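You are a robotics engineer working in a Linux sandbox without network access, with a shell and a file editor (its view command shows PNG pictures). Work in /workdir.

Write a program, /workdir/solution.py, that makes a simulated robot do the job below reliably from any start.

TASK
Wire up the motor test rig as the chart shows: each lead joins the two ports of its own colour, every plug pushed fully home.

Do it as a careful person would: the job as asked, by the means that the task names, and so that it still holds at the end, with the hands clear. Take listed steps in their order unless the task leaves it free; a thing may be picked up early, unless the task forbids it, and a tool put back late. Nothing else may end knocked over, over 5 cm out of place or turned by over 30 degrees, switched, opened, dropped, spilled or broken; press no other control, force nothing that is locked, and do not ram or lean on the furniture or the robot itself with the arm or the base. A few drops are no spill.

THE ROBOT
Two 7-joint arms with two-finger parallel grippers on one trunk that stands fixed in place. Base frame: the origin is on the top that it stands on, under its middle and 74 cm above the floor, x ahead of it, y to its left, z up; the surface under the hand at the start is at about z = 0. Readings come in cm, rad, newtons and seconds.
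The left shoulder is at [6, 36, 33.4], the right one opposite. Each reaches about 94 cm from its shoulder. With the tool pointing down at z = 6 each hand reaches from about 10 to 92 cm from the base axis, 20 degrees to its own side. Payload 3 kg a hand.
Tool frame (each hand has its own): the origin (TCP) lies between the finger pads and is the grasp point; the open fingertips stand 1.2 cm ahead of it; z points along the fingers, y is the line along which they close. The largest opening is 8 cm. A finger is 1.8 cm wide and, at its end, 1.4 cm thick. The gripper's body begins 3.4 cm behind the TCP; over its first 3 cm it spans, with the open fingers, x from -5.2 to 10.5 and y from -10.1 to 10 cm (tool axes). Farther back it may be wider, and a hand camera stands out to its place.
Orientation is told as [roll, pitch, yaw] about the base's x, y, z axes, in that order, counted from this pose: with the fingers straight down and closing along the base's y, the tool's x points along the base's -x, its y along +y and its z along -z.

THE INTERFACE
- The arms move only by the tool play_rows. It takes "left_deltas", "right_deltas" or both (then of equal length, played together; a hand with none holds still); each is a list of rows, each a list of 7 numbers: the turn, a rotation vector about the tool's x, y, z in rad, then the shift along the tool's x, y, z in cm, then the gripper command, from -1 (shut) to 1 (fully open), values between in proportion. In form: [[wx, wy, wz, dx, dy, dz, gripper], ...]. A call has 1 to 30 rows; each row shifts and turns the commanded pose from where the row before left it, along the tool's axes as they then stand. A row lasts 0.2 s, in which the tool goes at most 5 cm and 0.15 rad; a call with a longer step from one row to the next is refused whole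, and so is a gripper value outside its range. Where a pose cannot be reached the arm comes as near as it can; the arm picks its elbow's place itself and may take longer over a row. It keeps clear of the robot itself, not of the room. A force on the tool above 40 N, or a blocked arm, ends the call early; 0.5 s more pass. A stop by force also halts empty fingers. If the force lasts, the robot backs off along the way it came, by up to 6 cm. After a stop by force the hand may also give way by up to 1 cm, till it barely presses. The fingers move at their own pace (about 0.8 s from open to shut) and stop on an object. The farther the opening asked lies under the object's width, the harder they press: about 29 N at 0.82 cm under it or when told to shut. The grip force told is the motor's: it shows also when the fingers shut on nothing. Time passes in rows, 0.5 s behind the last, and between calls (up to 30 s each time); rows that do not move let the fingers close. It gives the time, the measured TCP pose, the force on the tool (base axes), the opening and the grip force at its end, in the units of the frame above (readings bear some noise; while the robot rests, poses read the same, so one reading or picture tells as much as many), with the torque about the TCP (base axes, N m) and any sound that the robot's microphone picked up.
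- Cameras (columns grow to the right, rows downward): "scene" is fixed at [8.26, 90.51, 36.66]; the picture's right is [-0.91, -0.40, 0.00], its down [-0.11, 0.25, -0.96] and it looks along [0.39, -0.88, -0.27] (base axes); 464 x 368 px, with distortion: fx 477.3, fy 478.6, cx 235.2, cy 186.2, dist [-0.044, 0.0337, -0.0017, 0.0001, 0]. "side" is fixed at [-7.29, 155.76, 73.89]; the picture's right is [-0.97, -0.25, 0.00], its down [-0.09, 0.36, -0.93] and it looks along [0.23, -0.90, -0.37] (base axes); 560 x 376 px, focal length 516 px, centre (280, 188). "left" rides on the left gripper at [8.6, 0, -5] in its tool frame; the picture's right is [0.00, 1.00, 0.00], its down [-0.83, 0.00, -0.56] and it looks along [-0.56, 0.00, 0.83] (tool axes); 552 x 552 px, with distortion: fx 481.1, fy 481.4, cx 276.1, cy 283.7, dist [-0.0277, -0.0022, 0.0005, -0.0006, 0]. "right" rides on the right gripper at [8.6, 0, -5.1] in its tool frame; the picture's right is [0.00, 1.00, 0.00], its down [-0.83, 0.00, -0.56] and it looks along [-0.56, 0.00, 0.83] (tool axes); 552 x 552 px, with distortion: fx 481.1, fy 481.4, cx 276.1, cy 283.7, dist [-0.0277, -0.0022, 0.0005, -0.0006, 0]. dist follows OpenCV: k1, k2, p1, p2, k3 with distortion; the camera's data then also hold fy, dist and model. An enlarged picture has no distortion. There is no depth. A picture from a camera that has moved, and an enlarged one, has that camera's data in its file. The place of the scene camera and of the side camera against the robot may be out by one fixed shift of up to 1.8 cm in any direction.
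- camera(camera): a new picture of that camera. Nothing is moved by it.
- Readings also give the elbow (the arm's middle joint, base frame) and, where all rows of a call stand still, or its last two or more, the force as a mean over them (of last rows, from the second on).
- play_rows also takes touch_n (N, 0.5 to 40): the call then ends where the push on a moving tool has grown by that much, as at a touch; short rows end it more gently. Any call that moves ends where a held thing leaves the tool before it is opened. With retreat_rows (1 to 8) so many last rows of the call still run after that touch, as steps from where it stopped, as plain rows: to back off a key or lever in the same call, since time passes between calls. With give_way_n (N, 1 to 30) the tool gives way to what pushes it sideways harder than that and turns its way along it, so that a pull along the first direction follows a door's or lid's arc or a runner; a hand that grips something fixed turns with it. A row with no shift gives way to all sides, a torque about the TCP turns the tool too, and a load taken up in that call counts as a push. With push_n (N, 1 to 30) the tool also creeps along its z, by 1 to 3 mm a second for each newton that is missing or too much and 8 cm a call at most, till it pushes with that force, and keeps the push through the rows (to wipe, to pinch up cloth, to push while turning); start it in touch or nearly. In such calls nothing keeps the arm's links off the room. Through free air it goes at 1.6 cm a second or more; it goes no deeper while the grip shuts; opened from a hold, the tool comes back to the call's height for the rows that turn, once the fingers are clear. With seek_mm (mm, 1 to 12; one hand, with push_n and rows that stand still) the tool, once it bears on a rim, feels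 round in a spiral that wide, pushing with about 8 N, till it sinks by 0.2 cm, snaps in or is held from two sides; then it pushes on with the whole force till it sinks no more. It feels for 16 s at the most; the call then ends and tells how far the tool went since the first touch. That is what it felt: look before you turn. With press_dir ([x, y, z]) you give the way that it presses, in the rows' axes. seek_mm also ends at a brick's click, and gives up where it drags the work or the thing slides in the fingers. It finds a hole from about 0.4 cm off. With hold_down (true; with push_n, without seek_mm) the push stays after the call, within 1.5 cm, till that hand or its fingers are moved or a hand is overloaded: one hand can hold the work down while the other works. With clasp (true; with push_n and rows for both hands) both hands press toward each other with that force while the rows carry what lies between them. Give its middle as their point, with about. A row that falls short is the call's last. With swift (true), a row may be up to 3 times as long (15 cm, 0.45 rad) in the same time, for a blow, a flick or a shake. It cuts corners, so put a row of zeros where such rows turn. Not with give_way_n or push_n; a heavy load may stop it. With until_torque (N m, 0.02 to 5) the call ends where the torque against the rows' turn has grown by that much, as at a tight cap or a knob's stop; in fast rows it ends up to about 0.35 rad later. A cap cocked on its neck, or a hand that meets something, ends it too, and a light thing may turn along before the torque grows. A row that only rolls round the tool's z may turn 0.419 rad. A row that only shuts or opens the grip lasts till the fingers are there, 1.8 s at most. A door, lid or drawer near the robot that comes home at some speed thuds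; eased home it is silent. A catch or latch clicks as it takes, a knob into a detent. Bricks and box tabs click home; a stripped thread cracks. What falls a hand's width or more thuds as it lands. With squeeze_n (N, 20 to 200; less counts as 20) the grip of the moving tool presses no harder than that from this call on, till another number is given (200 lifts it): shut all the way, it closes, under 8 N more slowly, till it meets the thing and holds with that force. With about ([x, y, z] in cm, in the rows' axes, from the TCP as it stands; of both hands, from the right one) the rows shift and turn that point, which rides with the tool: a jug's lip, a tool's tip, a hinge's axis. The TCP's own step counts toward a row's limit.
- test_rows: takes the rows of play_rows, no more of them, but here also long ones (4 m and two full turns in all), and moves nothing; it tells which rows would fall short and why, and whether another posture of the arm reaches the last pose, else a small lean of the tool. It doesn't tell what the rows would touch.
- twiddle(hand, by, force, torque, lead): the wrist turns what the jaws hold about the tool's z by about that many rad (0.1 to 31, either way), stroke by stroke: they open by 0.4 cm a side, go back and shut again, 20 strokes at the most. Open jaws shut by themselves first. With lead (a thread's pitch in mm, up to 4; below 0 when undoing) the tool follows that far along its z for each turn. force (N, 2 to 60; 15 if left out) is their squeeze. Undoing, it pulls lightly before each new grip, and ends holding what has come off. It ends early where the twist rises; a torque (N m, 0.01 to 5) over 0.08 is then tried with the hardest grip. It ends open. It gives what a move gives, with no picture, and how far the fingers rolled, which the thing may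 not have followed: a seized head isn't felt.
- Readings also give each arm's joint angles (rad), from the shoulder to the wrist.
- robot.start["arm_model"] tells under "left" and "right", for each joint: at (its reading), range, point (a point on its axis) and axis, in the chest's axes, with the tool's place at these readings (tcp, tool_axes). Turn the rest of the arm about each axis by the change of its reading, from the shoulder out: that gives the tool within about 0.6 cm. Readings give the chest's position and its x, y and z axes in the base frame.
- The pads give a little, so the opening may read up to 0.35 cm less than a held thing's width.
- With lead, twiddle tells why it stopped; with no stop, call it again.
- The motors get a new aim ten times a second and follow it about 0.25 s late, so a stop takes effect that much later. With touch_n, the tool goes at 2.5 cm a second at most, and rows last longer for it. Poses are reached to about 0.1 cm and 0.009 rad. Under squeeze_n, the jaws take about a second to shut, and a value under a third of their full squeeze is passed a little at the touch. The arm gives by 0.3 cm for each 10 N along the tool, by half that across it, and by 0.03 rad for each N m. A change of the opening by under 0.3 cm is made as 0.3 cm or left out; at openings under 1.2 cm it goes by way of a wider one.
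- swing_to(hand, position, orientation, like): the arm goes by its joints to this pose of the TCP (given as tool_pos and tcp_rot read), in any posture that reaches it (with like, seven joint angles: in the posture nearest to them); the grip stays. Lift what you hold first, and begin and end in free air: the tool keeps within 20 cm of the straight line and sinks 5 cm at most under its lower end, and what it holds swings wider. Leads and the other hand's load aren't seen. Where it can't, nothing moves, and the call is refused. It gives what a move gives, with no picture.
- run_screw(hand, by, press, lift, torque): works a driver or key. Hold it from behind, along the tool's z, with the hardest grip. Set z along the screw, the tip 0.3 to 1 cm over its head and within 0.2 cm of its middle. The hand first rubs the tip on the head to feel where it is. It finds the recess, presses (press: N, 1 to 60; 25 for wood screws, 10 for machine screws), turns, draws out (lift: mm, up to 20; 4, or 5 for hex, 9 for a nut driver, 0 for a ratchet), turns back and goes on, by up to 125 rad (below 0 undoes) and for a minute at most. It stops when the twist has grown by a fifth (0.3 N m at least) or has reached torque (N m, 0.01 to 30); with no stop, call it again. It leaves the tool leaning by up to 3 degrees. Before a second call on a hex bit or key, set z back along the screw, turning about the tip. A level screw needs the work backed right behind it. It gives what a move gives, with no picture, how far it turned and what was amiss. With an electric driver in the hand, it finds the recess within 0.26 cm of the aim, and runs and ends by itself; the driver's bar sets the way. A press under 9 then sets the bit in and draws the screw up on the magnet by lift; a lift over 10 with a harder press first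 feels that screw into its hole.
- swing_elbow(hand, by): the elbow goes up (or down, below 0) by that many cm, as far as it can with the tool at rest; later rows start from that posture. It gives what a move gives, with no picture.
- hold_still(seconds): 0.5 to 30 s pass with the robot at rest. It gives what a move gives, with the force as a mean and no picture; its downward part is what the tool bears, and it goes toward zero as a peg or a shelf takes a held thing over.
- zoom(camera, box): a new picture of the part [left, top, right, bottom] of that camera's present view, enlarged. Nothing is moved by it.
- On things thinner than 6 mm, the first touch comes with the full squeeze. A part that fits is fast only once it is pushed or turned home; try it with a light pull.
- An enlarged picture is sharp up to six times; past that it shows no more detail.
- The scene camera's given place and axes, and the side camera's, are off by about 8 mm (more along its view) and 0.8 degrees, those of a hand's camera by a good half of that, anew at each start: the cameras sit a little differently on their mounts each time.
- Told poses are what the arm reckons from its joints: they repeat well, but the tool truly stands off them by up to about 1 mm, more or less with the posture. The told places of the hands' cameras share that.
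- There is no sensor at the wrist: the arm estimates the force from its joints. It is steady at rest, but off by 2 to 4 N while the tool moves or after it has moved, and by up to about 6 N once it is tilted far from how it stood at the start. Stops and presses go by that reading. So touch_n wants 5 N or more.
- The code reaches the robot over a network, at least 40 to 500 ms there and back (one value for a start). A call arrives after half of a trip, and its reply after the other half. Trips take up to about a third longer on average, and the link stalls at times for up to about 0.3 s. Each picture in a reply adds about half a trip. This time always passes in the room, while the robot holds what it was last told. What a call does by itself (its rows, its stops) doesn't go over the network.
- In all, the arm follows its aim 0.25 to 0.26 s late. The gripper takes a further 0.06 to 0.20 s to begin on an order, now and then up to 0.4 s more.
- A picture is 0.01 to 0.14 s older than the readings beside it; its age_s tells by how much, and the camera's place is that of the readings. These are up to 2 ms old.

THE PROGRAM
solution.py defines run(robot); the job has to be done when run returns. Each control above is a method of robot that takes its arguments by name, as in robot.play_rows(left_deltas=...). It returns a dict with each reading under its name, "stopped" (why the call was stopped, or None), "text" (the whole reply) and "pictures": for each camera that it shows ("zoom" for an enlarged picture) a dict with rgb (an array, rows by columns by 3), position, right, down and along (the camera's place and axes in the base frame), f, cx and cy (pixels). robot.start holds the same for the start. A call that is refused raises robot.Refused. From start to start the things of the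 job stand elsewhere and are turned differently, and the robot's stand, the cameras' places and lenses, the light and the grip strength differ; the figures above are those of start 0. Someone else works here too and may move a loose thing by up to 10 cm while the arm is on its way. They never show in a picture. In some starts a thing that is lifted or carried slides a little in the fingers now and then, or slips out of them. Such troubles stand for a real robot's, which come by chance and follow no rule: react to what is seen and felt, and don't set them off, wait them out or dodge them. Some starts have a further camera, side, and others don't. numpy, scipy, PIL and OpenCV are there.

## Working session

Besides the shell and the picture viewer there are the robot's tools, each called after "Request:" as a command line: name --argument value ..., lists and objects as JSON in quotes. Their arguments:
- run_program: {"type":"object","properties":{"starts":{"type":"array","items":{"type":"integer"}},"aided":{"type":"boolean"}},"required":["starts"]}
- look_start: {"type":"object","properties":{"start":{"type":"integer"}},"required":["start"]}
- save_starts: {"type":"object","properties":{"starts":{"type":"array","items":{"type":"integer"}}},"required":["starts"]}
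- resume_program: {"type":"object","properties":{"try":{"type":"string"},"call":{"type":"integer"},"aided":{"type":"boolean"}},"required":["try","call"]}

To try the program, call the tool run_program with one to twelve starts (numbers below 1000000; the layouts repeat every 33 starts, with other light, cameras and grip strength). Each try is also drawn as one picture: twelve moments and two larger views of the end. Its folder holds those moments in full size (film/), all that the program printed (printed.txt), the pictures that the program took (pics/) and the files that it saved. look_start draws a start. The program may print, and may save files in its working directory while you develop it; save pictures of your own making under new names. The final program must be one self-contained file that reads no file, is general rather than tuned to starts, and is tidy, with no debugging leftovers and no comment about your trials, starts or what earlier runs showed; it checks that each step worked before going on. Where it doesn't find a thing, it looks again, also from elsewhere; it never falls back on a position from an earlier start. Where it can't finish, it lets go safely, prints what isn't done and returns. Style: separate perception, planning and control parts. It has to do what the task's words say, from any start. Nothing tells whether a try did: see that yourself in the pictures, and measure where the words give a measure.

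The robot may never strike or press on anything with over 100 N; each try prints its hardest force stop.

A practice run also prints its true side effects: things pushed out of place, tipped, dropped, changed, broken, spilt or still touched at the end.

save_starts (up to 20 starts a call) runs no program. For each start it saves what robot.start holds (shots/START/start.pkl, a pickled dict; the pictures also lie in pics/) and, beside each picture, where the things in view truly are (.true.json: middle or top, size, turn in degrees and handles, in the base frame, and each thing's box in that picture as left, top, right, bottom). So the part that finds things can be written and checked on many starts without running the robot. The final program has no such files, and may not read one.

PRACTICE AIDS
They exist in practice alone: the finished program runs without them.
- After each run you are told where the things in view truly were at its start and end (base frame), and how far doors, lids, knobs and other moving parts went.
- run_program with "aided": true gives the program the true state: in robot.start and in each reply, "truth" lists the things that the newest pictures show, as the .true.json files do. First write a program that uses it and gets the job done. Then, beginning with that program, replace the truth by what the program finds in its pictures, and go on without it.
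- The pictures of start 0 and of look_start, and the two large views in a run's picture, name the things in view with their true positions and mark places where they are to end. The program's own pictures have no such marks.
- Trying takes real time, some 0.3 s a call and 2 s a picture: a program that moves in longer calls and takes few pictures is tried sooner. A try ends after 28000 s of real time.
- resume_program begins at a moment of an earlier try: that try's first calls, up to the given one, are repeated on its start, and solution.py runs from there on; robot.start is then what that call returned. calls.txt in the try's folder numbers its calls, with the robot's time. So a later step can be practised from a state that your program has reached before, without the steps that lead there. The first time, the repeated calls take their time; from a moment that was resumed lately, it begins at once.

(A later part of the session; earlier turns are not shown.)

```bash
cd /workdir && sed -n 1,290p src/g_plans.py
```

```text
CAMERA = make_pose((8.6, 0, -5), np.column_stack([(0, 1, 0), unit((-0.83, 0, -0.56)), unit((-0.56, 0, 0.83))]))
STRAIGHT_DOWN = 34 * DEG        # the tool's pitch at which its camera looks straight down
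HOVER = 5.0
ELBOW_ROOM = 35.0               # an upright tool cannot come nearer to its own shoulder
PICK_OPENING, PINCH_OPENING, TAKE_OPENING, RELEASE_OPENING = 2.0, 3.2, 4.0, 1.7
ROLLS = np.arange(-180, 180, 15) * DEG
GRIP_DEPTHS = (1.3, 0.72, 0.4)
TWIST_STEP = 7 * DEG
SLIDING = 0.5                   # how far a plug may slide in the fingers as it is pushed home
FRONT_GRIP = 0.7                # how much of a plug's body lies between the pads that pick it up

# How far out from the port and how high over its seat the hand goes to lay the free plug down.
LAYING_WAY = ((21, 18), (17, 14), (9, 8), (0, HOVER))
BEARINGS = np.array([flat(angle) for angle in np.arange(0, 360, 10) * DEG])

# An errand brings a plug to a port. Either the lead's other plug is home at the anchor, or layings has
# each hand's cost of laying it down at each bearing from the port. curls has that of each bearing for the cable.
Errand = namedtuple("Errand", "shape port anchor_port anchor layings curls")
Pick = namedtuple("Pick", "cost hand way pose hover")
Insertion = namedtuple("Insertion", "cost roll pose hover")
Meeting = namedtuple("Meeting", "cost giving roll hover curl outlet")


def cheapest(costs, count):
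    """The indices of the lowest finite costs."""
    order = np.argsort(costs)[:count]
    return order[np.isfinite(costs[order])]


def viewing_pose(target, distance, yaw, pitch):
    pose = tool_pose((0, 0, 0), yaw, pitch)
    camera = pose @ CAMERA
    return shifted(pose, target - distance * camera[:3, 2] - camera[:3, 3])


def rest_pose(side):
    return tool_pose((37, side * 37, 44), -side * 90 * DEG)


def slanted_poses(side, random, count=50000):
    """Random turns of a tool that points down and toward the other arm."""
    angles = random.uniform((0, 110 * DEG, -np.pi), (np.pi, 165 * DEG, np.pi), (count, 3)) * (-side, 1, 1)
    poses = np.tile(np.eye(4), (count, 1, 1))
    poses[:, :3, :3] = Rotation.from_euler("ZYZ", angles).as_matrix()
    return poses


def inline_hold(shape, depth):
    """A plug that points along the fingers, which reach so deep over its body."""
    return make_pose((0, 0, FINGERTIP + shape.shoulder - depth))


def hand_links(hold, grip):
    """For each roll, where the taker is in the giver's frame as a plug passes from the hold to the grip,
    and the least gap between the hands as the one comes and the other goes."""
    links = hold @ np.array([turn("z", roll) for roll in ROLLS]) @ inverse(grip)
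    giver, taker = hand_balls(PICK_OPENING), hand_balls(TAKE_OPENING)
    stages = [backed(links, back) for back in (0, 2, 4)] + [shifted(links, back * UP) for back in (1.5, 3, HOVER)]
    return links, np.min([ball_gap(giver[None, :, :3], giver[:, 3], apply(stage, taker[:, :3]), taker[:, 3], False)
                          for stage in stages], 0)


def bearing_of(directions):
    """The index of the bearing that is nearest to each direction."""
    return (directions @ BEARINGS.T).argmax(-1)


def turning_cost(anchor):
    """The cost of each rad that an arm turns with a lead in its hand."""
    return 0.2 if anchor is None else 0.6


def laying_costs(layings, curl):
    """The cost of each bearing for the free plug if the cable tends to this side."""
    return layings + 4 * np.arccos(np.clip(BEARINGS @ unit(curl * (1, 1, 0)), -1, 1)) ** 2


class SlotSearch:
    """Where to try next for a slot that should take a blade at the mouth's pose, but may lie a little off."""

    def __init__(self, mouth):
        self.mouth = mouth
        steps = np.arange(-0.48, 0.49, 0.04)
        self.offsets = np.array(list(itertools.product(steps, steps, np.arange(-15, 16, 3) * DEG)))
        self.chances = (1 + ((self.offsets / (0.12, 0.12, 4 * DEG)) ** 2).sum(1) / 5) ** -4

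    def best(self):
        x, y, twist = self.offsets[self.chances.argmax()]
        return self.mouth @ make_pose((x, y, 0)) @ turn("z", twist)

    def rule_out(self, plug):
        for pose in (plug, self.best()):
            tried = inverse(self.mouth) @ pose
            misses = (self.offsets - (*tried[:2, 3], np.arctan2(tried[1, 0], tried[0, 0]))) / (0.09, 0.08, 7 * DEG)
            self.chances *= 1 - (0.9 if pose is plug else 0.3) * np.exp(-(misses ** 2).sum(1) ** 2)


class Planner(Router):
    """Chooses grasps, meetings of the hands, and ways to the ports."""

    def __init__(self, start, room, floor):
        super().__init__(start, room)
        self.floor = floor
        self.mishaps = np.zeros((0, 3))
        self.laid = np.zeros((PORT_COUNT, len(BEARINGS)))       # the cost of laying a lead as it was laid before
        self.gripped = 0 * self.laid                            # and that of taking a plug as it was tried before
        self.slants = {hand: slanted_poses(arm.side, self.random) for hand, arm in self.arms.items()}
        self.rests = {hand: arm.postures(rest_pose(arm.side)[None])[0][0] for hand, arm in self.arms.items()}

    def note_mishap(self, place):
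        self.mishaps = np.vstack([self.mishaps, place])

    def note_laying(self, port, out):
        self.laid[port] += 3 * np.maximum(BEARINGS @ out, 0) ** 8

    def note_grip(self, port, across):
        self.gripped[port] += 5 * (BEARINGS @ across) ** 4

    @contextlib.contextmanager
    def venture(self, place):
        """Note the place if what is done there fails."""
        try:
            yield
        except Trouble:
            self.note_mishap(place)
            raise

    def dislike(self, places):
        """The cost of trying again where a step has failed."""
        gaps = length((places[..., None, :] - self.mishaps)[..., :2])
        return 3 * np.maximum(1 - gaps / 4, 0).sum(-1)

    def crampedness(self, hand, places, allowance=0):
        """By how much the places lie too near the hand's shoulder."""
        return np.maximum(ELBOW_ROOM - allowance - length((places - self.arms[hand].points[0])[..., :2]), 0)

    def approaches(self, hand, poses, opening, back=0.0, near=None, pull=0.15):
        """For each pose: the posture there, the posture drawn back from it, and their cost."""
        arm = self.arms[hand]
        joints, cost = arm.postures(poses, near, pull)
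        hover, reached = arm.follow(joints, backed(poses, back))
        room = np.minimum(self.room_clearance(hand, joints, opening, False), self.room_clearance(hand, hover, opening))
        cost = cost + arm.strain(hover) + 0.3 * np.maximum(2 - room, 0)
        return joints, hover, np.where(reached & (room > 0.3), cost, np.inf)

    def clear_of_partner(self, hand, joints, opening, partner=None):
        partner = self.rests[other(hand)] if partner is None else partner
        return self.arm_clearance(hand, joints, opening, partner[None], 8) > 2.5

    def follows(self, hand, joints, poses):
        """The postures in which the arm passes through the poses, as far as it freely can."""
        arm, postures = self.arms[hand], [joints]
        for pose in poses:
            joints, reached = arm.follow(postures[-1][None], pose)
            if not reached[0] or arm.margins(joints).min() < min(0.2, arm.margins(postures[0]).min() - 0.02):
                break
            postures.append(joints[0])
        postures = np.array(postures)
        free = (self.room_clearance(hand, postures, 1, False) > 0.3) & self.clear_of_partner(hand, postures, 1)
        return postures[1:][np.cumprod(free[1:]) > 0]

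    def lift(self, hand, joints, pose, load, toward=np.zeros(3)):
        """Where to lift a plug to from the pose: the share of the wanted way that the arm can go,
        the tool's pose there, and its posture."""
        end = apply(pose @ load.hold, (0, 0, -load.shape.end))
        if load.anchor is None:
            way = toward + max(Load.HANG + 0.5 - end[2], 0) * UP
        else:
            way = 3 * unit(load.anchor - end) * (1, 1, 0) + max(9 - end[2], 0) * UP
        first = shifted(pose, min(way[2], 3) * UP)
        best = (0, first, joints)
        for aside in [np.zeros(3)] + [r * length(way) * flat(a * DEG) for r in (0.2, 0.4) for a in range(0, 360, 45)]:
            poses = [first, *straight(first, shifted(pose, way + aside), 2.5)]
            postures = self.follows(hand, joints, poses)
            share = len(postures) / len(poses) - 0.01 * length(aside)
            if share > best[0]:
                best = (share, poses[len(postures) - 1], postures[-1])
            if len(postures) == len(poses):
                break
        return best

    def withdrawal(self, hand, joints, pose, outlet):
        """The opening and the poses with which fingers that have just left a plug get clear of all cables.

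        A cable may lie on the top of a pad, so they open wide and step back from the outlet before they rise."""
        for opening, aside in itertools.product((5.5, 3.5, RELEASE_OPENING), (3, 1.5, 0)):
            corner = pose @ make_pose((-outlet * aside, 0, 0))
            way = chained([pose, corner, backed(corner, 9)], 1.1)
            reach = len(self.follows(hand, joints, way))
            if reach > len(way) - 4 and self.finger_clearance(way, opening).min() > 0.1:
                break
        return opening, way[:max(reach, 4)]

    def retreat(self, hand, state):
        """The tool's pose a few cm back or up from where it is, where the arm has the most room."""
        (joints, opening), partner = state[hand], state[other(hand)]
        arm = self.arms[hand]
        pose = arm.poses(joints[None])[0]
        poses = np.array([shifted(backed(pose, back), up * UP) for back, up in ((4, 0), (3, 3), (0, 4), (0, 0))])
        postures, reached = arm.follow(np.tile(joints, (len(poses), 1)), poses)
        room = np.minimum(self.room_clearance(hand, postures, opening),
                          self.arm_clearance(hand, postures, opening, partner[0][None], partner[1]))
        room[-1] = min(room[-1], 0.5)
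        return poses[np.argmax(np.where(reached & (arm.margins(postures).min(1) > 0.05), room, -np.inf))]

    def headroom(self, pose, load):
        """How far the hand and its plug can go straight down."""
        drops = np.arange(0, pose[2, 3], 0.5)
        room = self.load_clearance(np.array([shifted(pose, -drop * UP) for drop in drops]), load, 6)
        return drops[max(np.cumprod(room > 0.5).sum() - 1, 0)]

    def load_clearance(self, poses, load, opening=1.1):
        return np.minimum(self.hand_clearance(self.room.distance, poses, opening),
                          self.room.distance((poses @ load.hold)[:, :3, 3]))

    def finger_clearance(self, poses, opening):
        balls = finger_balls(opening)
        return (self.room.distance(apply(poses, balls[:, :3])) - balls[:, 3]).min(-1)

    # --- picking up --------------------------------------------------------------------------------

    def lowered(self, pose, opening, bites, play):
        """The tool over a thing at the pose's place, with some play left to the room and the fingertips
        past that place by the greater of the bites, or at least by the lesser; or None."""
        poses = np.array([backed(pose, FINGERTIP - past) for past in np.arange(*bites, -0.04)])
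        free = np.minimum(self.finger_clearance(poses, opening), self.finger_clearance(poses, 1.1)) > play
        return poses[free.argmax()] if free.any() else None

    def front_grasp(self, shape, plug, flip, lean, bank, play=0.1):
        """The tool's pose that has the pads on the plug's front end. It is square to the plug but for
        the lean, which is over 0 toward the cable, and banks about it to keep a finger over an edge."""
        pitch = -np.cos(flip) * (lean + np.arcsin(plug[2, 2]))
        place = apply(plug, (0, 0, -shape.pin - FRONT_GRIP / 2))
        pose = tilted(tool_pose(place, np.arctan2(plug[1, 2], plug[0, 2]) + flip, pitch), bank * plug[:3, 2])
        pose = pose @ make_pose((-np.cos(flip) * (PAD - FRONT_GRIP) / 2, 0, 0))
        return self.lowered(pose, PICK_OPENING, (0.6, -0.05), play)

    def clutter(self, tools, opening):
        """The cost of what lies under the open fingers: cables give way, but plugs do not."""
        strip = grid((-1, opening / 2 + 0.05), (1.01, opening / 2 + 1.5), 0.2, FINGERTIP).reshape(-1, 3)
        points = apply(tools, np.vstack([strip, strip * (1, -1, 1)]))
        leads, plugs = (self.floor.sample(points, cover).mean(-1) for cover in self.floor.cover())
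        return np.where(plugs < 0.15, 20 * leads + 80 * plugs, np.inf)

    def reachable(self, grasps, opening, back=HOVER):
        """Picks from (cost, way, pose) of grasps, the best first. Places of repeated failures are left out."""
        poses = np.array([pose for *_, pose in grasps]).reshape(-1, 4, 4)
        dislikes = self.dislike(poses[:, :3, 3])
        fit = (dislikes < 4.5) & (self.hand_clearance(self.room.distance, poses, opening) > 0)
        for far in np.arange(0.7, back, 0.7):
            fit &= self.finger_clearance(backed(poses, far), opening) > 0
        loops = np.maximum(-self.hand_clearance(self.room.loop_distance, poses, opening), 0)
        costs = np.where(fit, dislikes + self.clutter(poses, opening) + 0.4 * loops, np.inf)
        grasps = ranked((cost + more, way, pose) for (cost, way, pose), more in zip(grasps, costs))[:200]
        picks = []
        for hand in HANDS if grasps else ():
            poses = np.array([pose for *_, pose in grasps])
            joints, hover, strain = self.approaches(hand, poses, opening, back)
            strain += 15 * np.maximum(np.abs(joints[:, 0]) - 1.3, 0)
            strain[~self.clear_of_partner(hand, joints, opening)] = np.inf
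            picks += [Pick(cost + more, hand, way, pose, posture)
                      for (cost, way, pose), posture, more in zip(grasps, hover, strain)]
        return ranked(picks)

    def picks(self, shape, plug):
        """The grasps by the plug's front end that leave room for the other hand, the best first."""
        grasps = []
        for flip, lean in itertools.product((0, np.pi), np.arange(-12, 19, 6) * DEG):
            options = []
            for bank in np.array((0, -8, 8, -16, 16)) * DEG:
                pose = self.front_grasp(shape, plug, flip, lean, bank)
                if pose is not None:
                    bite = FINGERTIP - apply(inverse(pose) @ plug, -(shape.pin + FRONT_GRIP / 2) * UP)[2]
                    options.append((12 * max(0.3 - bite, 0) + 3 * (abs(lean) + abs(bank)), (flip, lean, bank), pose))
            for cost, way, pose in ranked(options)[:2]:
                gaps = hand_links(inverse(pose) @ plug, inline_hold(shape, GRIP_DEPTHS[0]))[1]
                if gaps.max() > 0.7:
                    grasps.append((cost + np.mean(gaps < 0.8), way, pose))
        return self.reachable(grasps, PICK_OPENING)

    def on_lead(self, shape, plug):
        """(place, yaw) of spots anywhere on a loose lead, of which this may be a plug."""
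        return [(place + self.room.floor_height(place) * UP, yaw) for place, yaw in self.floor.strands(shape.colour)
                if plug is None or length(place - shape.centre(plug)) < 15]

    @staticmethod
    def at_plug(shape, plug):
        """(place, yaw) of spots on and just behind a plug."""
        return [(place, np.arctan2(plug[1, 2], plug[0, 2]))
                for place in shape.points(plug, *np.arange(shape.pin + 0.7, shape.end + 2, 0.7))]
```

```bash
cd /workdir && sed -n 290,580p src/g_plans.py
```

```text
                for place in shape.points(plug, *np.arange(shape.pin + 0.7, shape.end + 2, 0.7))]

    def pinches(self, spots):
        """The grasps of a lead at these spots, the best first.

        Jaws that come in askew turn the lead as they shut; jaws that lean take it with their lower corners."""
        grasps = []
        for (place, yaw), flip, skew, lean in itertools.product(spots, (0, np.pi), np.arange(-45, 46, 15) * DEG,
                                                                np.array((0, 15, -15, 30, -30)) * DEG):
            pose = tool_pose(place, yaw + flip + skew, lean) @ make_pose((0.6 * np.sign(lean), 0, 0))
            pose = self.lowered(pose, PINCH_OPENING, (1.6, -0.05 if lean else 0.1), 0.02)
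            if pose is not None:
                cramped = max(8 - self.room.distance(backed(pose, 8)[:3, 3]), 0)
                grasps.append((2 * abs(skew) + 5 * abs(lean) + 0.2 * cramped, None, pose))
        return self.reachable(grasps, PINCH_OPENING, 3)

    def useful_picks(self, errand, plug, curl):
        """The grasps from which the plug can be brought to its port, the best first."""
        picks, tried = [], set()
        takers = {hand: self.takers_grip(other(hand), errand) for hand in HANDS}
        for pick in self.picks(errand.shape, plug):
            if (pick.hand, pick.way[0]) not in tried and takers[pick.hand]:
                tried.add((pick.hand, pick.way[0]))
                load = Load(errand.shape, inverse(pick.pose) @ plug, errand.anchor, curl @ pick.pose[:3, :3])
                share, _, joints = self.lift(pick.hand, pick.hover, pick.pose, load)
                for meeting in self.meetings(pick.hand, joints, load, errand, *takers[pick.hand], tries=30)[:1]:
                    picks.append(pick._replace(cost=pick.cost + 6 * (1 - share) + meeting.cost))
        return ranked(picks)

    # --- plugging in -------------------------------------------------------------------------------

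    def errand(self, shape, port, anchor_port):
        """The cable should keep off the open ports, and tend to where the lead's other plug is to be."""
        place, anchor = self.room.port(port), None if anchor_port is None else self.room.port(anchor_port)
        roots = np.array([place] if anchor is None else [place, (place + anchor) / 2])
        cables = (roots[:, None, None] + np.arange(2, 8)[:, None, None] * BEARINGS).reshape(-1, len(BEARINGS), 3)
        curls = sum(np.maximum(1 - length((cables - self.room.port(index))[..., :2]).min(0) / 3, 0)
                    for index in range(PORT_COUNT) if index != port and index not in self.room.seated)
        if anchor is not None:
            curls = curls + np.maximum(BEARINGS @ unit(place - anchor), 0)
            return Errand(shape, port, anchor_port, anchor, None, dict.fromkeys(HANDS, curls))
        costs, starts = self.layings(shape, port), place + LAYING_WAY[0][0] * BEARINGS
        layings = {hand: costs + 1.5 * self.crampedness(hand, starts, 5) for hand in HANDS}
        curls = {hand: curls + [laying_costs(layings[hand], curl).min() for curl in BEARINGS] for hand in HANDS}
        return Errand(shape, port, None, None, layings, curls)

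    def insertions(self, hand, errand, hold, rolls, near=None, curl=None, play=-0.15):
        """The ways to push a held plug home that leave the fingers so much play, the best first."""
        seat = seated_pose(self.room.rig, errand.port, errand.shape)
        poses = np.array([seat @ turn("z", roll) @ inverse(hold) for roll in rolls])
        fingers = self.finger_clearance(poses, RELEASE_OPENING)
        rolls, poses, fingers = (np.array(column)[fingers > play] for column in (rolls, poses, fingers))
        if not len(poses):
            return []
        joints, hover, cost = self.approaches(hand, poses, RELEASE_OPENING, HOVER, near, turning_cost(errand.anchor))
        cost[~self.clear_of_partner(hand, joints, RELEASE_OPENING)] = np.inf
        pushed = self.finger_clearance(shifted(poses, -SLIDING * UP), 1.1)
        cost += np.maximum(0.5 - fingers, 0) + 20 * np.maximum(0.1 - fingers, 0) + 10 * np.maximum(-pushed, 0)
        if curl is not None:
            cost += errand.curls[hand][bearing_of(poses[:, :3, :3] @ curl)]
            cost += self.winding(hand, near, hover, curl, errand)
        return ranked(map(Insertion, cost, rolls, poses, hover))

    def winding(self, hand, starts, goals, curls, errand):
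        """The cost of winding a cable that leads to the anchor round the fingers, on each way between postures."""
        if errand.anchor is None:
            return 0.0
        ways = np.linspace(starts + 0 * goals, goals, 16)
        anchors = apply(inverse(self.arms[hand].poses(ways.reshape(-1, 7))), errand.anchor + 3 * UP)
        angles = np.angle((anchors @ (1, 1j, 0)).reshape(len(ways), -1) / (curls @ (1, 1j, 0)))
        excess = np.maximum(np.abs(np.unwrap(angles, axis=0)[-1]) - 100 * DEG, 0)
        return 1.5 * excess + 2 * np.maximum(excess - 1, 0) ** 2

    def takers_grip(self, hand, errand):
        """The deepest grip that leaves the hand a fair choice of ways to bring the plug home, and those ways."""
        options = []
        for shallowness, depth in enumerate(GRIP_DEPTHS):
            grip = inline_hold(errand.shape, depth)
            insertions = self.insertions(hand, errand, grip, ROLLS, play=0.2)
            if insertions:
                options.append((shallowness ** 2 - np.sqrt(len(insertions)), grip, insertions))
        return ranked(options)[0][1:] if options else None

    def entries(self, errand, load, tool, favoured):
        """Ways to bring a plug over its port, each as shifts from the tool's pose at the seat.

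        They come straight down and, to push away a cable that may lie there, from the side by turns."""
        shape, mouth = errand.shape, self.room.port(errand.port) + 2 * UP
        last = (shape.pin + 0.4) * UP

        def free(shifts):
            poses = np.array([shifted(tool, by) for by in shifts])
            plug = self.room.distance(shape.points(poses @ load.hold, 0, shape.pin + 0.3, shape.shoulder - 0.5))
            return ((plug > (0.1, 0.7, 0.7)).all()
                    and (self.hand_clearance(self.room.distance, poses, 2 * shape.radius) > 0.2).all())

        options = []
        for side in BEARINGS[::3]:
            for rise, past in itertools.product((0, 0.3, 0.8, 1.7), (1.2, 0.6, 0)):
                low = (shape.pin + 0.14 + rise) * UP
                if free(low + np.arange(-past, 3.1, 0.3)[:, None] * side):
                    cost = 1.5 * rise - past - side @ favoured - 0.4 * min(self.room.loop_distance(mouth + 3 * side), 2)
                    options.append((cost, side, [3 * side + HOVER * UP, 3 * side + low, low - past * side, low, last]))
                    break
        while True:
            yield [last]
            if options:
                (_, tried, shifts), *rest = ranked(options)
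                options = [(cost + 3 * max(side @ tried, 0) ** 2, side, more) for cost, side, more in rest]
                yield shifts

    def twisting(self, hand, joints, tool, tip):
        """Small turns, in the tool's axes, that twist an upright plug to and fro as far as there is room."""
        pivot, reaches = make_pose(apply(tool, tip)), []
        for step in (TWIST_STEP, -TWIST_STEP):
            poses = np.array([pivot @ turn("z", count * step) @ inverse(pivot) @ tool for count in range(4)])
            room = self.hand_clearance(self.room.distance, poses, 1.1)
            poses = poses[np.cumprod(room > min(room[0] - 0.1, 0.1)) > 0]
            reaches.append(max(len(self.follows(hand, joints, poses[1:])), 1))
        return np.outer(np.repeat((1, -1, 1), (reaches[0], sum(reaches), reaches[1])), TWIST_STEP * tool[2, :3])

    def standing_grasps(self, shape, port):
        """(cost, hand, grip, insertion) of the ways to take a plug in its port, the best first."""
        errand, options, cable = Errand(shape, port, *[None] * 4), [], self.room.seated.pop(port)
        for hand in HANDS:
            grip, insertions = self.takers_grip(hand, errand) or (None, ())
            options += [(way.cost + 4 * abs(way.pose[:3, 1] @ cable) + self.gripped[port, bearing_of(way.pose[:3, 1])],
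                         hand, grip, way) for way in insertions]
        self.room.seated[port] = cable
        return ranked(options)

    # --- handing over ------------------------------------------------------------------------------

    def meetings(self, giver, joints, load, errand, grip, insertions, tries=80):
        """The ways to pass a plug on from the giver in this posture, the best first.

        The taker comes along the plug from behind, with the cable hanging out between its fingers."""
        taker, pull = other(giver), turning_cost(load.anchor)
        now = self.arms[giver].poses(joints[None])[0]
        cost, gives, takes, rolls, cables = self.meeting_poses(giver, load, grip, (now @ load.hold)[:3, 3])
        outlets = np.sign(np.sum(takes[:, :3, 0] * cables, 1))
        curls = ((gives[:, :3, :3] @ load.curl)[:, None] @ takes[:, :3, :3])[:, 0]
        curls = unit(curls + 0.4 * outlets[:, None] * (1, 0, 0))
        onward = np.array([np.where(np.abs(np.sin(rolls - way.roll)) * load.shape.keyed < 0.01, way.cost, np.inf)
                           + errand.curls[taker][bearing_of(curls @ way.pose[:3, :3].T)]
                           + pull * angle_between(takes, way.pose) for way in insertions])
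        cost += (outlets > 0) * (4 if load.shape.keyed else 2)          # there the cable may hang before the camera
        guess = cost + onward.min(0) + pull * angle_between(gives, now)
        best = cheapest(guess, 20 * tries)
        for poses, opening in ((gives[best], PICK_OPENING), (takes[best], TAKE_OPENING)):
            room = self.hand_clearance(self.room.distance, poses, opening)
            loops = self.hand_clearance(self.room.loop_distance, poses, opening)
            tightness = np.where(room > 0.5, 0.3 * np.maximum(2 - room, 0) + 0.25 * np.maximum(-loops, 0), np.inf)
            cost[best] += tightness
            guess[best] += tightness
        best = best[cheapest(guess[best] + self.random.uniform(0, 1, len(best)), tries)]
        if not len(best):
            return []
        ways = [insertions[i] for i in onward[:, best].argmin(0)]
        giving, _, giving_cost = self.approaches(giver, gives[best], PICK_OPENING, HOVER, joints, pull)
        goals = np.array([way.hover for way in ways])
        taking, hover, taking_cost = self.approaches(taker, takes[best], TAKE_OPENING, HOVER, goals, pull)
        taking_cost += self.winding(taker, taking, goals, curls[best], errand)
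        giving_cost += self.winding(giver, joints, giving, -load.hold[:3, 2], errand)
        cost = cost[best] + giving_cost + taking_cost + [
            way.cost + errand.curls[taker][bearing_of(way.pose[:3, :3] @ curl)] for way, curl in zip(ways, curls[best])]
        cost[self.arm_clearance(taker, taking, TAKE_OPENING, giving, PICK_OPENING, False) < 0.3] = np.inf
        return ranked(map(Meeting, cost, giving, rolls[best], hover, curls[best], outlets[best]))

    def meeting_poses(self, giver, load, grip, near):
        """Random meetings in which the hands form a V: their cost, the giver's and the taker's poses,
        the taker's roll about the plug, and which way the cable hangs."""
        side = self.arms[giver].side
        links, gaps = hand_links(load.hold, grip)
        choice = self.random.choice(np.flatnonzero(gaps >= min(gaps.max(), 0.8)), len(self.slants[giver]))
        gives = self.slants[giver]
        pointing = (gives[:, :3, :3] @ links[choice, :3, 2:3])[..., 0]
        fit = (pointing[:, 2] < -0.3) & (side * pointing[:, 1] > -0.1) & (gaps[choice] > 0.4)
        gives, choice = gives[fit], choice[fit]
        plugs = gives @ load.hold
        cost, ends, cables = self.meeting_places(load, plugs[:, :3, 2], near)
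        gives = shifted(gives, ends - apply(plugs, (0, 0, -load.shape.end)))
        takes = gives @ links[choice]
        askew = np.abs(np.sum(unit(np.cross(plugs[:, :3, 2], cables)) * takes[:, :3, 0], 1))
        cost += 2 * askew + side * (gives[:, 1, 2] - takes[:, 1, 2]) + 0.6 * np.maximum(2 - gaps[choice], 0)
        fit = np.isfinite(cost) & (askew < 0.6)
        return cost[fit], gives[fit], takes[fit], ROLLS[choice[fit]], cables[fit]

    def meeting_places(self, load, axes, near):
        """Random places for the ends of plugs that point along the axes: their cost, the places,
        and which way the cable hangs."""
        if load.anchor is None:
            ends = self.random.uniform((18, -28, Load.HANG), (42, 28, Load.HANG + 4), axes.shape)
            cables = np.tile(-UP, (len(axes), 1))
            cost = 0.4 * np.maximum(7 - self.room.rig_distance(ends * (1, 1, 0)), 0)
        else:
            ends = load.anchor + self.random.uniform((-14, -14, 6), (14, 14, 17), axes.shape)
            cables = unit(unit(load.anchor + 3 * UP - ends) - 0.5 * UP)
            span = length(ends - 2 * axes - load.anchor - 5 * UP)
            cost = np.where(span < 14, 0.15 * np.abs(span - 11), np.inf)
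        doubling = np.maximum(np.sum(axes * cables, 1) - 0.45, 0) + np.maximum(-axes[:, 2] - 0.55, 0)
        return cost + 0.08 * length(ends - near) + 5 * doubling, ends, cables

    # --- laying the free end down ------------------------------------------------------------------

    def awkwardness(self, colour, places, yaws):
        """How hard a plug would be to take that lay at each place and pointed along its yaw."""
        heights = self.room.floor_height(places)
        tools = np.array([tool_pose(place + 1.5 * flat(yaw) + (height + 1.9) * UP, yaw)
                          for place, yaw, height in zip(places, yaws, heights)])
        rooms = [self.hand_clearance(self.room.distance, tools @ turn("z", flip), PICK_OPENING) for flip in (0, np.pi)]
        return (8 * (np.max(rooms, 0) < 0.3) + 1 * (np.min(rooms, 0) < 0.3) + 2 * heights + self.dislike(places)
                + 6 * self.floor.sample(places, self.floor.crowding(colour))
                + 0.5 * np.maximum(2 - self.room.loop_distance(places + 3 * UP), 0))

    def layings(self, shape, port):
        """For each bearing from the port, the cost of laying the lead's free plug down there.
        The plug comes to rest some way off that bearing, so the neighbouring ones count too."""
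        foot, yaws = self.room.port(port) * (1, 1, 0), np.arctan2(BEARINGS[:, 1], BEARINGS[:, 0])
        costs = np.mean([self.awkwardness(shape.colour, foot + far * BEARINGS, yaws) for far in (9, 11, 13, 15)], 0)
        weights = np.maximum(BEARINGS @ BEARINGS.T - np.cos(45 * DEG), 0)
        track = foot + np.arange(10, 25)[:, None, None] * BEARINGS
        crowding = self.floor.sample(track, self.floor.crowding(shape.colour)).mean(0)
        costs = weights @ costs / weights.sum(1) + 2 * crowding
        return np.where(self.room.distance(track + 1.5 * UP).min(0) > 0.9, costs + self.laid[port], np.inf)

    def lay_downs(self, hand, errand, insertions, curl):
        """Ways to the port that draw the lead's free plug over a bare patch till it lies there, the best
        first. Each is its first posture, its poses, and the insertion that it leads to."""
        options, tries = [], np.zeros(len(BEARINGS))
        for way in insertions:
            costs = laying_costs(errand.layings[hand], way.pose[:3, :3] @ curl)
            options += [(way.cost + cost - costs.min(), bearing, way) for bearing, cost in enumerate(costs)]
        for _, bearing, way in ranked(options):
            out, tries[bearing] = BEARINGS[bearing], tries[bearing] + 1
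            for lean in np.array((0, 20, 40)) * DEG if tries[bearing] < 6 else ():
                poses = [shifted(tilted(way.pose, np.cross(out, UP) * lean * far / 21), far * out + z * UP)
                         for far, z in LAYING_WAY]
                backward = chained(poses[::-1], 4)
                postures = self.follows(hand, way.hover, backward)
                if len(postures) == len(backward):
                    yield postures[-1], poses, way
                    break

    def bare_patches(self, colour, near):
        """Where a loose lead may be laid: the cost, the place of its held part, and the way it is drawn there."""
        places, yaws = grid((8, -36), (48, 37), 2, 0), np.arange(0, 360, 45) * DEG
        costs = np.mean([self.awkwardness(colour, places.reshape(-1, 3), np.full(places[..., 0].size, yaw))
                         for yaw in yaws[::2]], 0).reshape(places.shape[:2])
        costs = np.float32(costs + 0.3 * np.maximum(18 - places[..., 0], 0))
        patches = []
        for place, yaw in itertools.product(places[1:-1:2, 1:-1:2].reshape(-1, 3), yaws):
            strip = place + apply(turn("z", yaw), grid((-18, -4), (4.1, 4.1), 2, 0).reshape(-1, 3))
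            cells = (strip - places[0, 0])[:, 1::-1] / 2
            if (cells >= 0).all() and (cells <= np.array(costs.shape[::-1]) - 1).all():
                patches.append((2 * lookup(costs, cells).mean() + 0.06 * length(place - near), place, flat(yaw)))
        return ranked(patches)

    def patches_around(self, load, near):
        """The same for a plug whose lead is plugged in at its other end."""
        outs = np.tile(BEARINGS, (4, 1))
        places = load.anchor * (1, 1, 0) + np.repeat((10, 12, 14, 16), len(BEARINGS))[:, None] * outs
        yaws = np.arctan2(outs[:, 1], outs[:, 0])
        costs = np.mean([self.awkwardness(load.shape.colour, places + off, yaws) for off in ring(2.5, 6)], 0)
        free = np.min([self.room.distance(places + far * outs + 1.5 * UP) for far in (-2, 0, 2)], 0) > 0.9
        return ranked(zip(np.where(free, costs + 0.15 * length(places - near), np.inf), places, outs))

    def set_downs(self, hand, joints, load):
        """Ways to put a held lead on the table, the best first: each its first posture and its poses."""
        near = self.arms[hand].poses(joints[None])[0, :3, 3] * (1, 1, 0)
        if load.anchor is None:
            patches, run, drop = self.bare_patches(load.shape.colour, near), 16, Load.HANG
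        else:
            patches, run, drop = self.patches_around(load, near), 2, 6
        patches = [(cost + 0.5 * self.crampedness(hand, place - np.outer((0, run), out)).max(), place, out)
                   for cost, place, out in patches]
        for _, place, out in ranked(patches)[:40]:
            height = self.room.floor_height(place) + max(FINGERTIP, load.hold[2, 3]) + 0.5
            poses = np.array([tool_pose(height * UP, yaw) for yaw in np.arange(0, 360, 30) * DEG])
            poses = shifted(poses, place - load.shape.centre(poses @ load.hold) * (1, 1, 0))
            low, _, cost = self.approaches(hand, poses, 6, HOVER, joints, turning_cost(load.anchor))
            cost -= 2 * (poses @ load.hold)[:, :3, 2] @ out
            for _, posture, pose in ranked(zip(cost, low, poses))[:3]:
                way = [shifted(pose, drop * UP - run * out), shifted(pose, 2 * UP - out), pose]
                backward = chained(way[::-1], 4)
                postures = self.follows(hand, posture, backward)
                if len(postures) == len(backward) and self.load_clearance(chained(way, 0.5), load).min() > 0.2:
                    yield postures[-1], way
                    break
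```

```bash
cd /workdir && cat dev/x_e14.py && sed -n '/^class PortWatch/,$p' src/d3_plugs.py && cat dev/b.sh && cat dev/x_t1.py && cat dev/x_res.py && wc -l dev/x_dev.py
```

```text
def run(robot):
    def body(J):
        H=J.hands; h=min(HANDS,key=lambda h:H.pose(h)[2,3])
        for k in HANDS: H.opening[k]=round(H.width(k),1)
        H.opening[h]=1.7
        def show(tag): _print(tag,H.pose(h)[:3,3],'Ftool',(H.force(h)@H.pose(h)[:3,:3]).round(1),H.width(h),(H.reading['stopped'] or '')[:60],[l for l in H.reading['text'].splitlines() if 'heard' in l])
        def move(tag,x=0,y=0,z=0,yaw=0,f=5):
            r=H.touch(h,H.pose(h)@make_pose((x,y,-z))@turn('z',yaw*DEG),f,0.5); show(tag); return r
        def pic(): H.picture(h)
        def fing(w): H.fingers(h,w); show(f'open {w}')
        show('start'); pic()
        exec(SCRIPT,dict(globals(),**locals()))
    dev_run(resumed(robot),body)
SCRIPT='''
base=H.pose(h); base=shifted(base,max(8.65-base[2,3],0)*UP) if base[2,3]>4 else backed(base,2.2)
def to(tag,p,f=5):
    r=H.touch(h,p,f,0.5); show(tag); return r
s=to('rise',base)
if s: pic(); H.shift(h,-1*UP); base=H.pose(h); show('down')
for w,x,y,yaw in WAYS:
    fing(w); c=base@make_pose((x,y,0))@turn('z',yaw*DEG)
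    s=(x or y or yaw) and to(f'aside {x,y,yaw}',c)
    if not s:
        s=to('up',backed(c,12)); pic()
        if not s: break
        H.slide(h,c,1.0)
    H.slide(h,base,1.0)
'''
WAYS=[(5.5,3,0,0),(1.7,0,0,0),(5.5,-3,0,0),(3.5,0,3,0),(3.5,0,-3,0),(3.5,0,0,80),(3.5,0,0,-80)]
class PortWatch:
    """What close views from one side after another show of a port and of the plug in it."""

    HOME = 0.1          # a plug that stands higher than this over its seat is not home

    def __init__(self, port, shape):
        self.port, self.shape = port, shape
        self.signs = 0.0        # over 0 for a plug in the port, under 0 for an open hole
        self.rises, self.weights = [], []

    def take_in(self, view, rig):
        """Measure the plug against the port's disc, which leaves out the errors of the camera's place."""
        place = apply(rig, PORT_PLACES[self.port])
        offset = locate_discs(view, place[None], 0.2, 0.45)[0] - place
        seen = length(offset) < 0.35
        seat = shifted(seated_pose(rig, self.port, self.shape), offset if seen else np.zeros(3))
        pose, (fit,) = max((fit_plug([view], [0.01 if seen else 0.08], self.shape, shifted(seat, rise * UP),
                                     (0.02, 0.02, 0.3, 0.01, 0.01), 0.0, (0.2, 0.12, 0.1)) for rise in (0, 0.4, 0.8)),
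                           key=lambda result: result[1])
        self.signs += np.clip(10 * (fit - 0.48), -1.5, 1.5)
        self.signs -= 2 * (hole_contrast(view, rig, self.port, self.shape.keyed) > 0.38)
        self.rises.append((pose - seat)[2, 3])
        self.weights.append(max(fit - 0.42, 0.01) * length(unit(view.place - place)[:2]) * (1 if seen else 0.2))

    def is_plain(self, weight):
        """Whether the port is open, or views of so much weight agree that its plug is home."""
        return self.signs < -2.4 or np.dot(self.weights, np.where(np.abs(self.rises) < self.HOME, 1, -2)) > weight

    def is_empty(self):
        return self.signs < 0

    def is_amiss(self):
        """Whether a single view gives cause to look again."""
        return self.is_empty() or self.rise() > 1.5 * self.HOME

    def rise(self):
        order = np.argsort(self.rises)
        sums = np.cumsum(np.take(self.weights, order))
        return self.rises[order[np.searchsorted(sums, sums[-1] / 2)]]
#!/bin/bash
cd /workdir; python3 dev/build.py dev/x_dev.py dev/x_res.py dev/${1:-x_t1}.py; python3 dev/smoke.py 2>&1 | tail -8; python3 -m pyflakes solution.py 2>/dev/null | grep undefined
def run(robot):
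    def body(job):
        job.ROUNDS=4; job.ATTEMPTS=5; job.wire_up()
    dev_run(robot,body)
    _print(len(Dev.job.room.seated),Dev.job.undone(),' / '.join(Dev.msgs)[:600])
MODEL={'left': {'at': [-0.16424, -0.19181, 0.00349, 2.44625, 0.00087, 0.88837, -0.16144], 'range': [[-2.86234, 2.86234], [-1.72788, 1.72788], [-2.86234, 2.86234], [0.10472, 3.03687], [-2.86234, 2.86234], [-0.57596, 3.12414], [-3.64774, 2.07694]], 'point': [[6.0, 36.0, 0.0], [6.0, 36.0, 0.0], [0.06, 35.01, 31.02], [8.05, 36.31, 32.6], [42.58, 41.93, 14.74], [42.58, 41.93, 14.74], [51.25, 43.34, 4.03]], 'axis': [[0.0, 0.0, -1.0], [-0.1635, 0.9865, 0.0], [0.1881, 0.0312, -0.9817], [-0.1602, 0.9871, 0.0007], [-0.7652, -0.1246, 0.6316], [-0.1608, 0.987, -0.0001], [0.0011, 0.0003, 1.0]], 'slides': [False, False, False, False, False, False, False], 'tcp': [51.24, 43.33, -5.97], 'tool_axes': [[-1.0, 0.0, 0.0011], [0.0, 1.0, -0.0003], [-0.0011, -0.0003, -1.0]]}, 'right': {'at': [0.31119, -0.07278, 0.09826, 2.17747, 0.00855, 1.03515, 0.40352], 'range': [[-2.86234, 2.86234], [-1.72788, 1.72788], [-2.86234, 2.86234], [0.10472, 3.03687], [-2.86234, 2.86234], [-0.57596, 3.12414], [-3.64774, 2.07694]], 'point': [[6.0, -36.0, 0.0], [6.0, -36.0, 0.0], [3.81, -36.7, 31.52], [11.36, -33.43, 32.12], [45.57, -18.69, 19.66], [45.57, -18.69, 19.66], [53.67, -15.21, 8.98]], 'axis': [[0.0, 0.0, 1.0], [-0.3063, 0.9519, 0.0], [-0.0693, -0.0223, 0.9973], [-0.3979, 0.9174, -0.0071], [0.791, 0.3391, -0.5092], [-0.3939, 0.9192, 0.0003], [0.0012, 0.0008, -1.0]], 'slides': [False, False, False, False, False, False, False], 'tcp': [53.68, -15.2, -1.02], 'tool_axes': [[-1.0, -0.0013, -0.0012], [-0.0013, 1.0, 0.0008], [0.0012, 0.0008, -1.0]]}}
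def resumed(robot):
    robot.start.setdefault('arm_model',MODEL); P=robot.start['pictures']=dict(robot.start.get('pictures') or {})
    for c in ('left','right'): P[c]=robot.camera(camera=c)['pictures'][c]
    for k,v in {'chest position': [0.01, 0.0, 33.41], 'chest axes': [[1.0, 0.0004, 0.0], [-0.0004, 1.0, 0.0], [0.0, 0.0, 1.0]]}.items(): robot.start.setdefault(k,v)
    return robot
138 dev/x_dev.py
```

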